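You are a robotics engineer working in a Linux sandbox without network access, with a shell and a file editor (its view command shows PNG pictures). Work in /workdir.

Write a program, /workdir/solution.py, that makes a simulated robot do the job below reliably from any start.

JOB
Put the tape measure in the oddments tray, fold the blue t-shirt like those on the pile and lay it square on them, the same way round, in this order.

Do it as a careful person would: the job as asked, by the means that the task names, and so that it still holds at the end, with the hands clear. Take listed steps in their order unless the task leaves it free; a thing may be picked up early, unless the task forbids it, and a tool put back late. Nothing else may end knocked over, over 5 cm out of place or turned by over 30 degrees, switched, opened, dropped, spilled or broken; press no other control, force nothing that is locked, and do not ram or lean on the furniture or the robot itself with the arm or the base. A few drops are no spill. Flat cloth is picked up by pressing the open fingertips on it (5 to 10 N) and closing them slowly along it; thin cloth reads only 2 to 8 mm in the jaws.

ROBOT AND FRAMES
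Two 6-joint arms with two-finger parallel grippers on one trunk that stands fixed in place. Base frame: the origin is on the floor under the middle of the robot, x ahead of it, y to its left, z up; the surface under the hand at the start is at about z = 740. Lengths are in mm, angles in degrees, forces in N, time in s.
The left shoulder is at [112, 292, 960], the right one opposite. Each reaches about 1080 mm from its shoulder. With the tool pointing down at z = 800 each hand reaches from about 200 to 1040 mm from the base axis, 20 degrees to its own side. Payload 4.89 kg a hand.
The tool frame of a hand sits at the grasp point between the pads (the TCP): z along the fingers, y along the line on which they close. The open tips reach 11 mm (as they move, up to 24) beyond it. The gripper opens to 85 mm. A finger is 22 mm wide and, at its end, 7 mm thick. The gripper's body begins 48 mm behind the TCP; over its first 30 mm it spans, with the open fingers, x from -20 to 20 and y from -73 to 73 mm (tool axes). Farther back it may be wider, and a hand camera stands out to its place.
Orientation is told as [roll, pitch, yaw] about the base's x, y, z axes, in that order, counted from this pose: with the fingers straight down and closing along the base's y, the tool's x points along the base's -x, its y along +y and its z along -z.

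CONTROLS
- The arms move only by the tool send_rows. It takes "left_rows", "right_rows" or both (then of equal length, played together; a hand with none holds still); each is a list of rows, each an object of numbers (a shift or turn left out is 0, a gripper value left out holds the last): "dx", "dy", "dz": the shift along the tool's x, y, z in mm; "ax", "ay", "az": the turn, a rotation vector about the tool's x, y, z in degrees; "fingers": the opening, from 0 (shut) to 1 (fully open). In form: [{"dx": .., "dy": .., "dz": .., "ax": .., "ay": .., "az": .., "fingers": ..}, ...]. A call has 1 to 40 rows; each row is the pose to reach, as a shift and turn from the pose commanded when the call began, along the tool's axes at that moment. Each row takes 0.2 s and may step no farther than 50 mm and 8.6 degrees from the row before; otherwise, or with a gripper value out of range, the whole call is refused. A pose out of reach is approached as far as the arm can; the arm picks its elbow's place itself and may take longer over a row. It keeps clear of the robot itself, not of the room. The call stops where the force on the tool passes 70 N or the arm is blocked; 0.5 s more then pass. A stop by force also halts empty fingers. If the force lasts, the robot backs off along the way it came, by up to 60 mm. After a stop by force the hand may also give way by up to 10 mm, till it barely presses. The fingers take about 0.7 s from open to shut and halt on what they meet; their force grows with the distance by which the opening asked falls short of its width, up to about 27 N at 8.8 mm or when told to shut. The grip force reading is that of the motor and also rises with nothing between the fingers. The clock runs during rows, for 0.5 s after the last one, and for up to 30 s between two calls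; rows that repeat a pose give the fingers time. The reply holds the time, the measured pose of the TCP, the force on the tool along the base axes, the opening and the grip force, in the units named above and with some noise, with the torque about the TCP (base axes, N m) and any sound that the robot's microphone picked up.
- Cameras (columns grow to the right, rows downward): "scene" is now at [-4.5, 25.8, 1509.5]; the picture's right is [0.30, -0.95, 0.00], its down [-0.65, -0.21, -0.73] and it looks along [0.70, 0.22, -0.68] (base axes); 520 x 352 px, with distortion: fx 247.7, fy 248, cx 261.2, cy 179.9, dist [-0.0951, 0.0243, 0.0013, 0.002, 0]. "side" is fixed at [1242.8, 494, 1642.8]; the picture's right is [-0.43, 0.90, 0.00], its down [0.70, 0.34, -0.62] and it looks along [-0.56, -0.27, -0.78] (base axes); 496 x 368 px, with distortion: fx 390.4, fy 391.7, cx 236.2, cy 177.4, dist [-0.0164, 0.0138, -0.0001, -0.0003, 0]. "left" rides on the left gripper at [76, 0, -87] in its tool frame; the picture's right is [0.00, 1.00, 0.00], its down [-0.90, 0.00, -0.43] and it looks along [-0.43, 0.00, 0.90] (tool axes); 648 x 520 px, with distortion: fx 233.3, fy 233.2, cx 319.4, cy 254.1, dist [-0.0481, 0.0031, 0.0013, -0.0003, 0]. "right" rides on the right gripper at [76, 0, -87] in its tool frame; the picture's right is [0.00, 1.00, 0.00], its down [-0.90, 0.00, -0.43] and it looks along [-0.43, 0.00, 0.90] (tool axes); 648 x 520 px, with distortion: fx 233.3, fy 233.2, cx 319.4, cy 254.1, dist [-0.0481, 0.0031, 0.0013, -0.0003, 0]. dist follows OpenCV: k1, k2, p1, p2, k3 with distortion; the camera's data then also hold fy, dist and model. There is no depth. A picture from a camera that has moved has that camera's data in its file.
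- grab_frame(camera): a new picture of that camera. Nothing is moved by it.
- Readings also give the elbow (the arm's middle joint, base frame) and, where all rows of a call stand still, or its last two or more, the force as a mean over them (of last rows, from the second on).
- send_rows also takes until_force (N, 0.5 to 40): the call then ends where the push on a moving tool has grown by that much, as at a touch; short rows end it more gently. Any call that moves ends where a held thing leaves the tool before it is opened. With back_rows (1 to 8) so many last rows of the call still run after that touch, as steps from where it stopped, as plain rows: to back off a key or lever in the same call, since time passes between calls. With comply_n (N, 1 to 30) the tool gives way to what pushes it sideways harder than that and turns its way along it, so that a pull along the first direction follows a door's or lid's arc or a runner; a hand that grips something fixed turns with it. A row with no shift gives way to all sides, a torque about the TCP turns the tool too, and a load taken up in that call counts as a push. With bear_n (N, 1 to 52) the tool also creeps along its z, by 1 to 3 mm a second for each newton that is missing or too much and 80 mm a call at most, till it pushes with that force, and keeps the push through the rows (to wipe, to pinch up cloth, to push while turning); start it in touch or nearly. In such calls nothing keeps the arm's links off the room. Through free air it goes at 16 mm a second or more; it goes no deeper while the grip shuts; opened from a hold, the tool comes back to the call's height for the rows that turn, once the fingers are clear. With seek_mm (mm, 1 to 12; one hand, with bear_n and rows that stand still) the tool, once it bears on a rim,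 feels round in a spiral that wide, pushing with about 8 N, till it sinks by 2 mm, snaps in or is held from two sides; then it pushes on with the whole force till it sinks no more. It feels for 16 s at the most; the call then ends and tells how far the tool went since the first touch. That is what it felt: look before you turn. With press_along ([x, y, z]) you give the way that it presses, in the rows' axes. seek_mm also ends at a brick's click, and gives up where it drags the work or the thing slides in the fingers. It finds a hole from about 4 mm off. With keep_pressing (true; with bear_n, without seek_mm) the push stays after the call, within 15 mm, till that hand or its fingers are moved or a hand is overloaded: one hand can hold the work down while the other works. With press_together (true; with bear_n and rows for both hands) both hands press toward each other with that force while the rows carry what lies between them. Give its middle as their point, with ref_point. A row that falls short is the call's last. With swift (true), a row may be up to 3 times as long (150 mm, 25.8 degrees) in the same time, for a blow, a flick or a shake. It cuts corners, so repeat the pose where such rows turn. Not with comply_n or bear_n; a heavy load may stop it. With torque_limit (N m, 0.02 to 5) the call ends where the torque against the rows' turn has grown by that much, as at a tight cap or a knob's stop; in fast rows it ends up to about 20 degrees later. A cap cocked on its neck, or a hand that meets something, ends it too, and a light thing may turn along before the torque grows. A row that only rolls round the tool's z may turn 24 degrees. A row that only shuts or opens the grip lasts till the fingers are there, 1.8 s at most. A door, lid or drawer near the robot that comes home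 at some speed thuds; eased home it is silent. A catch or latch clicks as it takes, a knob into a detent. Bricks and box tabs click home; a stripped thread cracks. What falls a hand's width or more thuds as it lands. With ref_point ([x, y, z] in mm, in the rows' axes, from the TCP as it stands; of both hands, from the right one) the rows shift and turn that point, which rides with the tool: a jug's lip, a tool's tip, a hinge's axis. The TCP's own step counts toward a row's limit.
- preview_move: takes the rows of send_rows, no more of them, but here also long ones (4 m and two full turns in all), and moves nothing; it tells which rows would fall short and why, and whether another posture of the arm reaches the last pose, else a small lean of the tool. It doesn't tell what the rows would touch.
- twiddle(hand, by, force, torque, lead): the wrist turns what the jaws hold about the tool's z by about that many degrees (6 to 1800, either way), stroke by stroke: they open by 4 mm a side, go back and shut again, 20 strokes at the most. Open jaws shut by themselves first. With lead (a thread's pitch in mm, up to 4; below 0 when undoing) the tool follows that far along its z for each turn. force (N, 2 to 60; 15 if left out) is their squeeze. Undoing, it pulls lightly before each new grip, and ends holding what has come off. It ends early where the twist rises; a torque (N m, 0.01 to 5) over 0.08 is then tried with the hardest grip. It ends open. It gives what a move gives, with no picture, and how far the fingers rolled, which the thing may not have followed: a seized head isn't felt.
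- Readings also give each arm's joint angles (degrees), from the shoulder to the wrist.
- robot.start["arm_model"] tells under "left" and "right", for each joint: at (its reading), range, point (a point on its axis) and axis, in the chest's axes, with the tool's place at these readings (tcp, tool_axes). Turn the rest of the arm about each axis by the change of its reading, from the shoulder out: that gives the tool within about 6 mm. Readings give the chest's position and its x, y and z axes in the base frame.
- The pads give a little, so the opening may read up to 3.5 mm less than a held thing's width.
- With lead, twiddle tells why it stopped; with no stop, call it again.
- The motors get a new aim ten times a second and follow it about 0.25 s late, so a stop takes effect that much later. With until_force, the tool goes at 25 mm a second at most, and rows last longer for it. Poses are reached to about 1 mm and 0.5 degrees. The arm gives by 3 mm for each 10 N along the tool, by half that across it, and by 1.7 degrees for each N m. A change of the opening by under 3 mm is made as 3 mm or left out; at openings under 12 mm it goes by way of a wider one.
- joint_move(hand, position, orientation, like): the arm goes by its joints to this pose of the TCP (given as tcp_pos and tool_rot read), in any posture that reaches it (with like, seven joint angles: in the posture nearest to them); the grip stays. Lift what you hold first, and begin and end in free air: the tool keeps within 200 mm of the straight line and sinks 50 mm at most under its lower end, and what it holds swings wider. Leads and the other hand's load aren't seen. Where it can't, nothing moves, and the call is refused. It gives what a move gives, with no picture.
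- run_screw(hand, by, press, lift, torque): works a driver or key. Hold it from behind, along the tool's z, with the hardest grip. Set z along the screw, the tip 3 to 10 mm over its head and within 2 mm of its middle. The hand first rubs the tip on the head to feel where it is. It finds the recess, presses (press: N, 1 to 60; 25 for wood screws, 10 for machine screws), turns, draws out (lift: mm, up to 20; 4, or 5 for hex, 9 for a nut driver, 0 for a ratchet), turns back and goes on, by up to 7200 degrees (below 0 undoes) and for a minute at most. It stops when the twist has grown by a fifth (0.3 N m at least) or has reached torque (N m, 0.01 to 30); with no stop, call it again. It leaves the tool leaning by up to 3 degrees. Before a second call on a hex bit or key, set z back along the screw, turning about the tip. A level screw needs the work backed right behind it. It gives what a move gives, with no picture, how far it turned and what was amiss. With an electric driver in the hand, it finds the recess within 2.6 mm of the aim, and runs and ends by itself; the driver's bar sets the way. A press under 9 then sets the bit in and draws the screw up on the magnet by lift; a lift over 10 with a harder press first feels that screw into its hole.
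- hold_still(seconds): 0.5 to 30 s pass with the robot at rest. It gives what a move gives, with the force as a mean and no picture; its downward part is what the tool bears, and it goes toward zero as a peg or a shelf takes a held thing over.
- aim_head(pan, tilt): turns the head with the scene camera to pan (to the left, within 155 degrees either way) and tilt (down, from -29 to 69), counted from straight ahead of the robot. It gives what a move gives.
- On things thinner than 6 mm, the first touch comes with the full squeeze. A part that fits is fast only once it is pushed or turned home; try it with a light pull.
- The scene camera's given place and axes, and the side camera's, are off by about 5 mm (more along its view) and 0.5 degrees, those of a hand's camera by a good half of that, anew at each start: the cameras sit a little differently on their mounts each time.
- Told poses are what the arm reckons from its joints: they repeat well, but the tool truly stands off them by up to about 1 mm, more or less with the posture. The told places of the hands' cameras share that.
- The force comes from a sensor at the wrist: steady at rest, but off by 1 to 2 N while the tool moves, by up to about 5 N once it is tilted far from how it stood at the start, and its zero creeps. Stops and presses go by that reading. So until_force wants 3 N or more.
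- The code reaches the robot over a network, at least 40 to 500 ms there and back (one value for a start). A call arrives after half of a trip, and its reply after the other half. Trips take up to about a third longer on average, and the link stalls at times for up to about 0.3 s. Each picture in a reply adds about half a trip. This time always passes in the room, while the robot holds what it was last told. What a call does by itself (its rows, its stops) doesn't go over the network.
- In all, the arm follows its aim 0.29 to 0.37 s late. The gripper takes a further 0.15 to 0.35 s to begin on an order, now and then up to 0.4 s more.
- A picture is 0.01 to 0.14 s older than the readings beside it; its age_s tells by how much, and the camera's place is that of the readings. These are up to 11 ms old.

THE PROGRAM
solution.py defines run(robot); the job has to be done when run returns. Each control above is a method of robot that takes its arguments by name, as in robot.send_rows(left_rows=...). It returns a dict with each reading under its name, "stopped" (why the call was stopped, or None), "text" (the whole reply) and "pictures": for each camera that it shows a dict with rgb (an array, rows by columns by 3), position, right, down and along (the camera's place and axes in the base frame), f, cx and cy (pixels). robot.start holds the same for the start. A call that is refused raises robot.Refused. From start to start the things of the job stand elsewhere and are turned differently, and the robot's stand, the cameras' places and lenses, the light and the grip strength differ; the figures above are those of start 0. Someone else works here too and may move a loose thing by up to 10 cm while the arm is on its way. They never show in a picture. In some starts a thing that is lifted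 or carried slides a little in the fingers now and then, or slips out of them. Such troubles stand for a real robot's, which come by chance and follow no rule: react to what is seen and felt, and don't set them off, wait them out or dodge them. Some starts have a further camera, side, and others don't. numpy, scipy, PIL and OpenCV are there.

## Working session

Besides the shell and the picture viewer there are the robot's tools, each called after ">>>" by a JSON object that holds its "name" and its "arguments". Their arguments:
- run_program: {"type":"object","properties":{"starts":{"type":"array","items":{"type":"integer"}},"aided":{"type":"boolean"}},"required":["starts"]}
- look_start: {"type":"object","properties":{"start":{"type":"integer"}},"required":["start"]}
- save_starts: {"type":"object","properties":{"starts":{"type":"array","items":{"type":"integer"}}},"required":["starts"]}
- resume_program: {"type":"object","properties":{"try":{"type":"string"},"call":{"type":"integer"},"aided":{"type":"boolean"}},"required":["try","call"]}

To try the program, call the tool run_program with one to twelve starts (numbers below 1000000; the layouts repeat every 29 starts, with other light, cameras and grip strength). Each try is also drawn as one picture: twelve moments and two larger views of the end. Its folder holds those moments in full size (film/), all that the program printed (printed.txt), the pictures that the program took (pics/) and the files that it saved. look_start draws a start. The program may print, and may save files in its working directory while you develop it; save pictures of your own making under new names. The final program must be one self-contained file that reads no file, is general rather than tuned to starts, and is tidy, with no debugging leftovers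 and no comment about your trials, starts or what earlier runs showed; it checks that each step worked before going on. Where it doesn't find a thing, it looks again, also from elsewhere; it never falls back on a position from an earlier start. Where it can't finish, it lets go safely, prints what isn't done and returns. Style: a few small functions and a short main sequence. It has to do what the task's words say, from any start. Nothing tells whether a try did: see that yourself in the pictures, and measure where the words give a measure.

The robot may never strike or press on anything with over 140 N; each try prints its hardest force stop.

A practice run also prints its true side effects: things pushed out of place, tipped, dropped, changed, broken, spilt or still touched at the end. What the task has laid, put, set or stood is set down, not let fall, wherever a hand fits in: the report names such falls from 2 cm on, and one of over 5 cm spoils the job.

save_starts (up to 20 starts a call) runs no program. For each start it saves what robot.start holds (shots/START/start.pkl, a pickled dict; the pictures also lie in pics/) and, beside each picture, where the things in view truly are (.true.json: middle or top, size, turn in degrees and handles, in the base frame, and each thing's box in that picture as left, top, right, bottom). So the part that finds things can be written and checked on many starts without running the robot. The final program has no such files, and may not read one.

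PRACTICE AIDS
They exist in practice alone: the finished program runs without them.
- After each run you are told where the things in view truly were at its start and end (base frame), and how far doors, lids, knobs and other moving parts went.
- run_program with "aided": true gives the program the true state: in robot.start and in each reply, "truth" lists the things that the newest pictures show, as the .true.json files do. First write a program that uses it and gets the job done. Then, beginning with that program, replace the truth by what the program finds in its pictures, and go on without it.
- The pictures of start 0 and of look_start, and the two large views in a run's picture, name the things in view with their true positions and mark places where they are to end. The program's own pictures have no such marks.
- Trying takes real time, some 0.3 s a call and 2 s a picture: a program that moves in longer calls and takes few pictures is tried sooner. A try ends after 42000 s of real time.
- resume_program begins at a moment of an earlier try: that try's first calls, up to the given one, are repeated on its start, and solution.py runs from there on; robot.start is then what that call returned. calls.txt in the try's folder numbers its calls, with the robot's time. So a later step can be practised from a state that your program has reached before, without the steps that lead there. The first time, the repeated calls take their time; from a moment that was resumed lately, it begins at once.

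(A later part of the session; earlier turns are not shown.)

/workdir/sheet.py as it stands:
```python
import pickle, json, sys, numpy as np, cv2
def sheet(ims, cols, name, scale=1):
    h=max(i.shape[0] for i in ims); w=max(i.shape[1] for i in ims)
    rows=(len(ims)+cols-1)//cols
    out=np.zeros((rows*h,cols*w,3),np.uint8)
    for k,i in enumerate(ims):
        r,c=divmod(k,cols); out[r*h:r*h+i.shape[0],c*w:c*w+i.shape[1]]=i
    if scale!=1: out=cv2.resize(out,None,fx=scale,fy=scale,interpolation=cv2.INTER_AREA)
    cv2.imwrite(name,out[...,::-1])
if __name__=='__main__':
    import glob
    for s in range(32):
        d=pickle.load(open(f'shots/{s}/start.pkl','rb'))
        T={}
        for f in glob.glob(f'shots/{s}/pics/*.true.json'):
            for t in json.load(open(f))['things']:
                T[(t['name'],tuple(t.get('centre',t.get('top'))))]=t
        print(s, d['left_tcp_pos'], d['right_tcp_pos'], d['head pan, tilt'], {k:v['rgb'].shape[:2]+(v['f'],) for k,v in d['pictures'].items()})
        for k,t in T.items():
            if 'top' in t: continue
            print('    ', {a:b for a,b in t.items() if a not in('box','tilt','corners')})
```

```bash
cd /workdir && cat zoom.py; cat measure.py; cat pics.py; ls runs/017_start101; cat runs/017_start101/log.txt | cut -c1-260
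```

```text
import pickle,numpy as np,cv2,prog,sys
from sheet import sheet
d=sys.argv[1]; ims=[]; pile=prog.Box(*pickle.load(open(d+'/pile.pkl','rb'))); names=sys.argv[2].split(','); N=int(sys.argv[3])
for n in names:
    for i in range(N):
        p=pickle.load(open(f'{d}/{n}{i}.pkl','rb'))
        c=pile.at(-70,-30,30 if n[0]=='k' else 130); u,v=[float(a) for a in prog.project(p,c)]
        dist=np.linalg.norm(c-p['position']); r=int(p['f']*(230 if n[0]=='k' else 300)/dist)
        im=p['rgb'][::-1,::-1].copy() if n=='kl' else cv2.getRectSubPix(p['rgb'],(2*r,int(1.7*r)),(u,v)); im=cv2.resize(im,(400,340),interpolation=cv2.INTER_CUBIC)
        im=(im.astype(float)*min(1.8,230/np.percentile(im,90))).clip(0,255).astype(np.uint8)
        cv2.putText(im,f'{n}{i}',(5,20),0,.6,(255,255,0),2); ims.append(im)
        t=[t for t in p.get('truth') or [] if t['name']=='blue works t-shirt']
        if t and n=='k':
            t=t[0]; q=lambda P:'%4d,%4d,%2d'%(*pile.offset(np.array(P)),P[2]-779)
            C=sorted(t['corners'],key=lambda P:np.arctan2(*pile.offset(np.array(P))[::-1]))
            print(i,'corners',' | '.join(map(q,C)),'  neck',q(t['neck']),' top',t['top_z']-779,' own',' | '.join(map(q,t['own_corners'])))
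sheet(ims,N,'v/t.png',2000/400/N)
"""final packet against the pile's first outline: python3 measure.py run starts..."""
import sys,pickle,os,glob,numpy as np,cv2
import prog
from prog import project,heading,Box
from sheet import sheet
run=sys.argv[1]; ims=[]; MM=1.1; NAME=os.environ.get('PIC','inspect1_right')
def view(p,b,z):
    u,l=np.meshgrid(np.arange(230,-230,-MM),np.arange(200,-200,-MM),indexing='ij')
    P=b.middle*[1,1,0]+u[...,None]*heading(b.turn)+l[...,None]*heading(b.turn+90)+[0,0,z]
    return cv2.remap(p['rgb'],*project(p,P),cv2.INTER_CUBIC)
for s in sys.argv[2:]:
    d=f'runs/{run}_start{s}'; f=f'{d}/{NAME}.pkl'
    if not os.path.exists(f): continue
    p=pickle.load(open(f,'rb')); T=p.get('truth') or []; p0=pickle.load(open(sorted(glob.glob(d+'/survey*_right.pkl'))[-1],'rb'))
    piles=[t for t in T if t['name'].startswith('folded')]; sh=[t for t in T if t['name']=='blue works t-shirt']
    b=prog.find_pile(p0)
    if piles: top=max(piles,key=lambda t:t['centre'][2]); b=Box(np.array(top['centre']),top['yaw']+90)
    if sh:
        t=sh[0]; q=lambda P:'%4d,%4d,%2d'%(*b.offset(np.array(P)),P[2]-779)
        C=sorted(t['corners'],key=lambda P:np.arctan2(*b.offset(np.array(P))[::-1]))
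        print('%3s'%s,'corners',' | '.join(map(q,C)),'  neck',q(t['neck']),' top',t['top_z']-779,' own',' | '.join(map(q,t['own_corners'])))
    im=view(p,b,797); im=(255*(im/255.)**.9*min(1.7,215/np.percentile(im,97))).clip(0,255).astype(np.uint8)
    m=prog.ndi.binary_fill_holes(prog.blueness(view(p0,b,772).astype(np.float32))>.1).astype(np.uint8)
    cs,_=cv2.findContours(m,cv2.RETR_EXTERNAL,cv2.CHAIN_APPROX_NONE); cv2.drawContours(im,[max(cs,key=cv2.contourArea)],-1,(255,255,0),1)
    px=lambda u,l:(int((200-l)/MM),int((230-u)/MM))
    for du,col in ((25,(255,60,60)),(-25,(255,60,60))):
        for su in (1,-1):
            for sl in (1,-1):
                cv2.line(im,px(su*(183+du),sl*(140+du)),px(su*(183+du),sl*(110+du)),col,1); cv2.line(im,px(su*(183+du),sl*(140+du)),px(su*(153+du),sl*(140+du)),col,1)
            cv2.line(im,px(su*(183+du),10),px(su*(183+du),-10),col,1); cv2.line(im,px(10,su*(140+du)),px(-10,su*(140+du)),col,1)
    cv2.putText(im,s,(5,20),0,.7,(255,0,0),2); ims.append(im)
sheet(ims,4,'v/t.png',1.15)
import pickle,numpy as np,os,sys,cv2
from lib import *
from sheet import sheet
run=sys.argv[1]; names=sys.argv[2].split(','); cols=int(sys.argv[3]); scale=float(sys.argv[4]); ims=[]
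for s in sys.argv[5:]:
    for n in names:
        top=n.startswith('^'); f=f'runs/{run}_start{s}/{n.lstrip("^")}.pkl'
        if not os.path.exists(f): im=np.zeros((10,10,3),np.uint8)
        else:
            p=pickle.load(open(f,'rb')); kw=dict(x=(550,1150),y=(-350,750),mm=1.8)
            if n.startswith('^^'): kw=dict(x=(580,1180),y=(-400,200),mm=1.25)
            im=grid(topview(p,775 if n.startswith('^^') else 748,**kw),**kw) if top else p['rgb'].copy()
            cv2.putText(im,f'{s} {n}',(40,20),0,.6,(255,255,0),2)
        ims.append(im)
sheet(ims,cols,'v/t.png',scale)
calls.txt
film
film.png
g0.pkl
g1.pkl
g2.pkl
g3.pkl
g4.pkl
g5.pkl
gs0.pkl
gs1.pkl
gs2.pkl
gs3.pkl
gs4.pkl
gs5.pkl
h0.pkl
h1.pkl
h2.pkl
h3.pkl
h4.pkl
h5.pkl
hs0.pkl
hs1.pkl
hs2.pkl
hs3.pkl
hs4.pkl
hs5.pkl
inspect1_left.pkl
inspect1_right.pkl
inspect2_left.pkl
inspect2_right.pkl
k0.pkl
k1.pkl
k2.pkl
k3.pkl
k4.pkl
k5.pkl
kl0.pkl
kl1.pkl
kl2.pkl
kl3.pkl
kl4.pkl
kl5.pkl
ks0.pkl
ks1.pkl
ks2.pkl
ks3.pkl
ks4.pkl
ks5.pkl
log.txt
pics
pile.pkl
printed.txt
solution.py
survey1_right.pkl
survey2_right.pkl
w1.pkl
w2.pkl
x1 t=113.4  l [702, 7, 1289] lean 40 F[2, 0, 1] gap 4.7@19.2 | r [982, -28, 1290] lean 72 F[-3, -4, -1] gap 7.3@16.8
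    g0 {'own_corners': [[1013.0, -15.0, 1229.0], [1002.0, 3.0, 920.0], [882.0, -47.0, 808.0], [930.0, 2.0, 1134.0]], 'neck': [1025.0, -44.0, 1159.0], 'top_z': 1316.0, 'lies_open': 0.08, 'corners': [[1034.0, -62.0, 1236.0], [1001.0, 15.0, 926.0], [712.0, 45.0, 
x2 t=116.8  l [682, -180, 1078] lean 38 F[3, 0, 1] gap 4.7@19.8 | r [964, -209, 1077] lean 69 F[-3, -4, -1] gap 7.3@16.0
    h0 {'own_corners': [[993.0, -194.0, 1016.0], [988.0, -97.0, 792.0], [885.0, -49.0, 780.0], [910.0, -178.0, 920.0]], 'neck': [1009.0, -219.0, 948.0], 'top_z': 1105.0, 'lies_open': 0.15, 'corners': [[988.0, -97.0, 792.0], [747.0, -69.0, 783.0], [678.0, -212.
x3 t=120.8  l [718, 109, 802] lean 29 F[2, -1, 1] gap 4.7@19.3 | r [1000, 65, 801] lean 39 F[-2, -3, 1] gap 7.3@16.0
    k0 {'own_corners': [[1018.0, 19.0, 781.0], [990.0, -88.0, 780.0], [885.0, -49.0, 780.0], [921.0, -61.0, 796.0]], 'neck': [1029.0, -68.0, 781.0], 'top_z': 839.0, 'lies_open': 0.27, 'corners': [[1025.0, 77.0, 794.0], [703.0, 115.0, 803.0], [683.0, -141.0, 83
x4 t=125.8  l [705, 23, 1288] lean 40 F[2, -1, 1] gap 4.7@19.2 | r [982, -40, 1289] lean 69 F[-1, -1, -1] gap 6.8@15.7
    g1 {'own_corners': [[1010.0, -6.0, 1231.0], [1004.0, -16.0, 920.0], [875.0, -39.0, 809.0], [935.0, 4.0, 1132.0]], 'neck': [1025.0, -36.0, 1150.0], 'top_z': 1303.0, 'lies_open': 0.07, 'corners': [[1038.0, -33.0, 1081.0], [690.0, 29.0, 1287.0], [716.0, -60.0
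x5 t=129.4  l [684, -161, 1077] lean 37 F[2, -1, 1] gap 4.7@19.3 | r [962, -221, 1076] lean 39 F[-1, 0, 0] gap 6.8@15.3
    h1 {'own_corners': [[982.0, -192.0, 1010.0], [985.0, -111.0, 781.0], [871.0, -44.0, 783.0], [906.0, -184.0, 913.0]], 'neck': [1003.0, -221.0, 937.0], 'top_z': 1099.0, 'lies_open': 0.14, 'corners': [[985.0, -111.0, 781.0], [740.0, -52.0, 788.0], [680.0, -20
x6 t=133.4  l [718, 109, 801] lean 29 F[1, -1, 1] gap 4.7@19.4 | r [999, 64, 802] lean 39 F[-1, -3, 1] gap 6.8@15.8
    k1 {'own_corners': [[1018.0, 19.0, 781.0], [986.0, -99.0, 781.0], [871.0, -43.0, 780.0], [920.0, -65.0, 783.0]], 'neck': [1024.0, -72.0, 781.0], 'top_z': 838.0, 'lies_open': 0.28, 'corners': [[1026.0, 76.0, 795.0], [703.0, 116.0, 802.0], [676.0, -157.0, 81
x7 t=138.4  l [693, 6, 1277] lean 40 F[2, 0, 1] gap 4.7@19.0 | r [976, -27, 1299] lean 67 F[-1, -1, -1] gap 6.5@14.9
    g2 {'own_corners': [[1005.0, 4.0, 1240.0], [1011.0, 11.0, 932.0], [895.0, -35.0, 813.0], [935.0, 11.0, 1139.0]], 'neck': [1027.0, -21.0, 1162.0], 'top_z': 1314.0, 'lies_open': 0.07, 'corners': [[1037.0, -39.0, 1238.0], [1048.0, -17.0, 1087.0], [677.0, 12.0
x8 t=141.8  l [672, -178, 1066] lean 38 F[1, 0, 2] gap 4.4@19.5 | r [952, -208, 1088] lean 39 F[0, -1, -1] gap 6.5@14.9
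    h2 {'own_corners': [[972.0, -170.0, 1025.0], [992.0, -118.0, 781.0], [897.0, -48.0, 782.0], [908.0, -174.0, 923.0]], 'neck': [1003.0, -203.0, 952.0], 'top_z': 1111.0, 'lies_open': 0.15, 'corners': [[992.0, -118.0, 781.0], [751.0, -56.0, 782.0], [678.0, -21
x9 t=145.7  l [718, 108, 801] lean 28 F[1, -1, 1] gap 4.7@19.5 | r [997, 64, 800] lean 39 F[0, -4, 3] gap 6.5@14.7
    k2 {'own_corners': [[1017.0, 18.0, 781.0], [992.0, -118.0, 781.0], [897.0, -46.0, 780.0], [925.0, -68.0, 784.0]], 'neck': [1028.0, -71.0, 781.0], 'top_z': 829.0, 'lies_open': 0.29, 'corners': [[1025.0, 75.0, 792.0], [702.0, 115.0, 801.0], [676.0, -152.0, 8
x10 t=150.7  l [709, -2, 1289] lean 40 F[2, 0, 1] gap 4.4@18.9 | r [992, -36, 1288] lean 71 F[-2, -2, -1] gap 6.0@13.0
    g3 {'own_corners': [[1019.0, -7.0, 1228.0], [1007.0, -12.0, 919.0], [885.0, -38.0, 809.0], [942.0, 2.0, 1132.0]], 'neck': [1035.0, -34.0, 1150.0], 'top_z': 1304.0, 'lies_open': 0.07, 'corners': [[1051.0, -34.0, 1073.0], [694.0, 4.0, 1287.0], [723.0, -79.0,
x11 t=154.2  l [678, -187, 1077] lean 38 F[0, 0, 2] gap 4.4@19.4 | r [959, -216, 1076] lean 39 F[0, 0, 0] gap 6.0@12.9
    h3 {'own_corners': [[975.0, -183.0, 1009.0], [981.0, -108.0, 782.0], [885.0, -45.0, 782.0], [902.0, -187.0, 914.0]], 'neck': [1000.0, -214.0, 936.0], 'top_z': 1100.0, 'lies_open': 0.14, 'corners': [[981.0, -108.0, 782.0], [745.0, -57.0, 786.0], [681.0, -21
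x12 t=158.4  l [720, 110, 802] lean 28 F[2, 0, 1] gap 4.4@19.1 | r [998, 64, 801] lean 39 F[0, -4, 2] gap 6.0@12.8
    k3 {'own_corners': [[1018.0, 17.0, 781.0], [984.0, -99.0, 780.0], [885.0, -45.0, 780.0], [926.0, -68.0, 783.0]], 'neck': [1022.0, -71.0, 781.0], 'top_z': 834.0, 'lies_open': 0.27, 'corners': [[1025.0, 77.0, 791.0], [705.0, 117.0, 802.0], [687.0, -161.0, 80
x13 t=163.3  l [703, 9, 1291] lean 40 F[3, -1, 1] gap 4.4@19.0 | r [983, -42, 1289] lean 72 F[-3, -4, -1] gap 6.0@13.0
    g4 {'own_corners': [[1013.0, -28.0, 1222.0], [992.0, -12.0, 914.0], [883.0, -35.0, 812.0], [933.0, -11.0, 1129.0]], 'neck': [1025.0, -57.0, 1157.0], 'top_z': 1313.0, 'lies_open': 0.06, 'corners': [[1044.0, -56.0, 1081.0], [688.0, 14.0, 1288.0], [714.0, -65
x14 t=166.7  l [682, -178, 1078] lean 38 F[2, 0, 1] gap 4.4@19.3 | r [961, -224, 1077] lean 69 F[-2, -5, 0] gap 6.0@12.5
    h4 {'own_corners': [[992.0, -210.0, 1010.0], [979.0, -115.0, 781.0], [885.0, -43.0, 784.0], [912.0, -193.0, 916.0]], 'neck': [1008.0, -239.0, 949.0], 'top_z': 1103.0, 'lies_open': 0.14, 'corners': [[980.0, -114.0, 794.0], [737.0, -79.0, 781.0], [687.0, -21
x15 t=170.9  l [719, 109, 800] lean 28 F[1, -1, 2] gap 4.4@19.3 | r [999, 64, 800] lean 39 F[-1, -4, 3] gap 6.0@13.3
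    k4 {'own_corners': [[1016.0, 16.0, 781.0], [979.0, -109.0, 780.0], [885.0, -40.0, 780.0], [925.0, -70.0, 780.0]], 'neck': [1030.0, -67.0, 781.0], 'top_z': 826.0, 'lies_open': 0.29, 'corners': [[1025.0, 77.0, 787.0], [705.0, 116.0, 800.0], [678.0, -170.0, 8
x16 t=175.8  l [696, 7, 1290] lean 40 F[2, -1, 0] gap 4.4@19.3 | r [980, -27, 1287] lean 69 F[-2, -1, -1] gap 4.7@32.0
    g5 {'own_corners': [[1004.0, 5.0, 1226.0], [988.0, -6.0, 917.0], [872.0, -28.0, 805.0], [929.0, 12.0, 1133.0]], 'neck': [1021.0, -20.0, 1150.0], 'top_z': 1305.0, 'lies_open': 0.07, 'corners': [[1038.0, -35.0, 1225.0], [1037.0, -17.0, 1073.0], [681.0, 13.0,
x17 t=179.4  l [677, -178, 1077] lean 38 F[1, 0, 1] gap 4.4@19.5 | r [956, -210, 1077] lean 39 F[0, 0, 0] gap 4.7@31.6
    h5 {'own_corners': [[970.0, -171.0, 1009.0], [973.0, -107.0, 781.0], [873.0, -32.0, 781.0], [903.0, -179.0, 915.0]], 'neck': [997.0, -202.0, 938.0], 'top_z': 1101.0, 'lies_open': 0.14, 'corners': [[973.0, -107.0, 781.0], [730.0, -55.0, 789.0], [679.0, -211
x18 t=183.5  l [721, 110, 801] lean 28 F[1, -1, 2] gap 4.4@19.3 | r [1000, 64, 801] lean 41 F[0, -4, 2] gap 4.7@32.1
    k5 {'own_corners': [[1018.0, 19.0, 781.0], [975.0, -96.0, 781.0], [873.0, -29.0, 780.0], [925.0, -62.0, 781.0]], 'neck': [1024.0, -69.0, 781.0], 'top_z': 839.0, 'lies_open': 0.27, 'corners': [[1027.0, 79.0, 789.0], [706.0, 116.0, 801.0], [685.0, -164.0, 82
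jaws_x1 t=185.7  l [721, 109, 802] lean 28 F[0, 0, 2] gap 32.5@0.1 | r [1000, 64, 800] lean 41 F[1, -1, 2] gap 32.8@0.0
x19 t=187.2  l [716, 120, 868] lean 28 F[0, 0, 1] gap 32.5@0.2 | r [988, 54, 863] lean 41 F[1, -2, 0] gap 32.8@0.1
inspect1 t=190.0  l [715, 283, 1060] lean 18 F[0, 0, 0] gap 85.3@0.0 | r [805, -45, 1138] lean 10 F[1, -2, 0] gap 85.3@0.0
x20 t=194.0  l [767, -121, 878] lean 35 F[0, 0, 1] gap 34.1@0.1 | r [965, -144, 840] lean 31 F[1, -1, 1] gap 33.5@0.2
x21 FALSE t=197.1 stopped in row 8 (right hand): the force on the tool changed by as muc l [767, -120, 877] lean 35 F[0, 0, 1] gap 34.1@0.1 | r [965, -144, 797] lean 31 F[1, -2, 3] gap 33.5@0.0
elbow: [432.9, -391.0, 1161.0] right joints allow a turn about the tool's z of: [160.0, -180.0] chest position: [-0.0, -0.2, 960.2] chest axes: [[1.0, 0.0, 0.0001], [0.0, 1.0, 0.0001], [-0.0001, -0.0001, 1.0]] head pan, tilt: [22.2, 41.9] stopped in row 8 (rig
x22 t=200.0  l [708, -114, 812] lean 35 F[5, -1, 1] gap 34.1@0.0 | r [964, -142, 796] lean 31 F[-2, -1, 3] gap 34.1@0.1
    w1 {'own_corners': [[1018.0, 16.0, 781.0], [974.0, -96.0, 781.0], [873.0, -29.0, 780.0], [925.0, -63.0, 781.0]], 'neck': [1024.0, -75.0, 781.0], 'top_z': 829.0, 'lies_open': 0.28, 'corners': [[1024.0, 85.0, 799.0], [713.0, 123.0, 792.0], [676.0, -167.0, 80
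x23 t=202.7  l [656, -109, 879] lean 35 F[0, 0, 1] gap 34.1@0.0 | r [965, -143, 796] lean 31 F[1, -1, 0] gap 33.5@0.2
    w2 {'own_corners': [[1011.0, 7.0, 781.0], [946.0, -108.0, 781.0], [867.0, -27.0, 784.0], [912.0, -65.0, 780.0]], 'neck': [994.0, -94.0, 781.0], 'top_z': 826.0, 'lies_open': 0.26, 'corners': [[1024.0, 61.0, 799.0], [713.0, 124.0, 790.0], [649.0, -148.0, 790
x24 t=204.7  l [667, -25, 938] lean 35 F[0, -1, 1] gap 34.1@0.0 | r [966, -143, 879] lean 31 F[1, -1, 0] gap 33.5@0.0
inspect2 t=207.6  l [717, 284, 1059] lean 18 F[0, 0, 1] gap 85.3@0.0 | r [806, -45, 1139] lean 9 F[0, -1, 0] gap 85.3@0.0
Not it does not lie square on the pile
```

```bash
cd /workdir && python3 zoom.py runs/017_start101 hs,ks,kl 6
```

```text
(no output)
```

View /workdir/v/t.png

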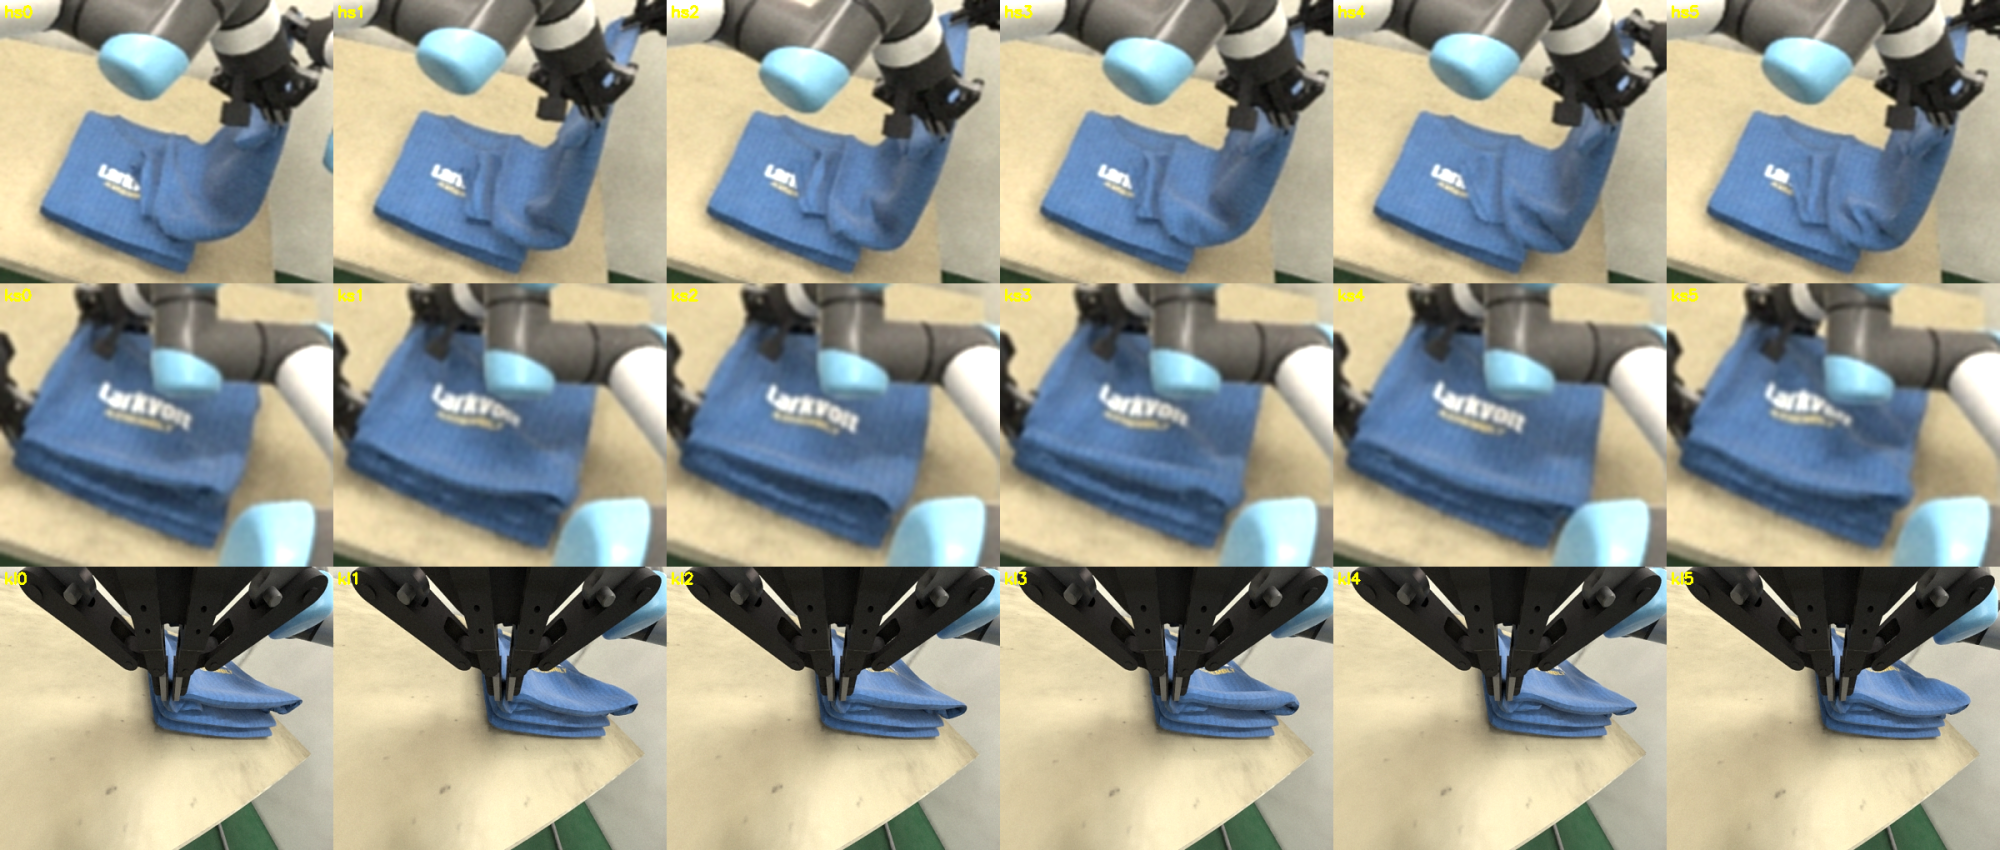

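```bash
cd /workdir && python3 zoom.py runs/017_start101 k 6; python3 zoom.py runs/016_start101 k 6; python3 measure.py 013 87 114 107 109 103 97 92 96 101 106 95
```

```text
0 corners -170,-114,55 |  150,-136,14 |  145, 139,15 | -179, 142,24   neck  165,  -3, 2  top 60.0  own  144,  81, 2 |  128, -27, 1 |   19,   0, 1 |   56,  -8,17
1 corners -176,-130,36 |  141,-139,18 |  146, 139,16 | -179, 143,23   neck  160,  -8, 2  top 59.0  own  144,  81, 2 |  125, -39, 2 |    5,   3, 1 |   56, -12, 4
2 corners -176,-125,35 |  144,-144,23 |  145, 137,13 | -180, 142,22   neck  164,  -6, 2  top 50.0  own  143,  80, 2 |  133, -57, 2 |   31,   3, 1 |   61, -15, 5
3 corners -164,-133,27 |  140,-139,17 |  145, 139,12 | -177, 144,23   neck  158,  -7, 2  top 55.0  own  144,  79, 2 |  123, -39, 1 |   19,   3, 1 |   62, -15, 4
4 corners -172,-143,33 |  145,-146,10 |  145, 139, 8 | -177, 143,21   neck  165,  -2, 2  top 47.0  own  142,  78, 2 |  119, -49, 1 |   18,   8, 1 |   61, -17, 1
5 corners -166,-136,41 |  139,-140,15 |  146, 142,10 | -176, 143,22   neck  160,  -5, 2  top 60.0  own  144,  81, 2 |  114, -37, 2 |    5,  17, 1 |   60,  -9, 2
0 corners -166,-110,44 |  137,-126,12 |  146, 138,18 | -178, 141,22   neck  154,  -7, 4  top 68.0  own  147,  78, 1 |  118, -10, 2 |   10,   3, 1 |   52,  -9,12
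1 corners -171,-123,28 |  122,-155,13 |  144, 136,15 | -180, 143,23   neck  153, -10, 2  top 54.0  own  143,  79, 2 |  124, -65, 2 |   16,  -8, 1 |   56, -15,10
2 corners -170,-122,40 |  138,-129,20 |  143, 138,15 | -177, 143,22   neck  154,  -7, 2  top 55.0  own  144,  81, 2 |  123, -30, 2 |    7,  11, 1 |   60, -15,12
3 corners -171,-121,43 |  129,-144, 9 |  140, 150, 7 | -179, 143,22   neck  155,  -9, 2  top 55.0  own  141, 100, 2 |  119, -45, 2 |    6,  17, 1 |   58,  26, 4
4 corners -168,-124,36 |  128,-148,12 |  144, 140,12 | -179, 142,22   neck  157,  -6, 2  top 56.0  own  142,  82, 2 |  124, -55, 2 |   11,  20, 1 |   59, -12, 9
5 corners -172,-122,47 |  129,-141,18 |  147, 140,11 | -175, 142,23   neck  155,  -7, 2  top 62.0  own  142,  79, 2 |  113, -47, 2 |    0,  16, 2 |   57,  -8, 1
 87 corners -166,-152,21 |  141,-162, 5 |  155, 133,11 | -171, 133,22   neck  170,  16, 2  top 42.0  own  154,  61, 2 |  139, -70, 2 |   39, -18, 1 |   21, -27,12
114 corners -197,-123,32 |  128,-145,16 |  142, 144, 8 | -190, 146,20   neck  148,  10, 2  top 49.0  own  150,  92, 2 |   97,  -9, 2 |   33, -13, 1 |  -16, -17,21
107 corners -163,-123,28 |  152,-134,21 |  145, 135,30 | -175, 138,22   neck  170,   9, 2  top 45.0  own  152,  68, 2 |  142, -35, 2 |   50,  -6, 1 |   31, -21,25
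109 corners -168,-112,39 |  166,-137, 6 |  147, 138,39 | -163, 138,26   neck  176,  11, 2  top 44.0  own  138,  85, 2 |  129,  10, 2 |   67,  14, 1 |   40,  -6,22
103 corners -179,-112,35 |  141,-134,17 |  141, 150,12 | -185, 147,24   neck  150,  12, 2  top 58.0  own  144, 106, 2 |   99,   5, 1 |   39,   3, 1 |   10, -22,20
 97 corners -175,-110,35 |  156,-117,18 |  155, 148,24 | -164, 159,11   neck  167,   2, 2  top 42.0  own  124,  46, 2 |  123, -24, 2 |   43,  -5, 1 |   35, -12,21
 92 corners -173,-124,46 |  154,-135,20 |  144, 142,18 | -174, 145,14   neck  161,  -3, 7  top 51.0  own  149,  86, 2 |  135, -19, 1 |   50,  -3, 1 |   18, -20,20
 96 corners -167,-113,42 |  128,-123,17 |  121, 138,39 | -197, 149,20   neck  134,  -1, 3  top 63.0  own   98, 137, 2 |  116,   3, 2 |   21,  -7, 1 |   24,  31, 8
101 corners -160,-121,45 |  129,-128,12 |  142, 154,17 | -173, 148,15   neck  152, -11, 2  top 70.0  own  142,  80, 2 |  114, -16, 2 |   -3,   0, 1 |   50,  -9,10
106 corners -157,-115,33 |  132,-147, 9 |  142, 141,16 | -175, 147,20   neck  160,  -5, 2  top 61.0  own  131,  40, 2 |  125, -67, 2 |   21, -10, 1 |   37, -13,26
 95 corners -143,-142,28 |  133,-148, 6 |  142, 154, 4 | -179, 142,14   neck  160,  14, 2  top 57.0  own  149, 104, 2 |  139, -58, 2 |   39,   0, 1 |   38, -11,17
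```

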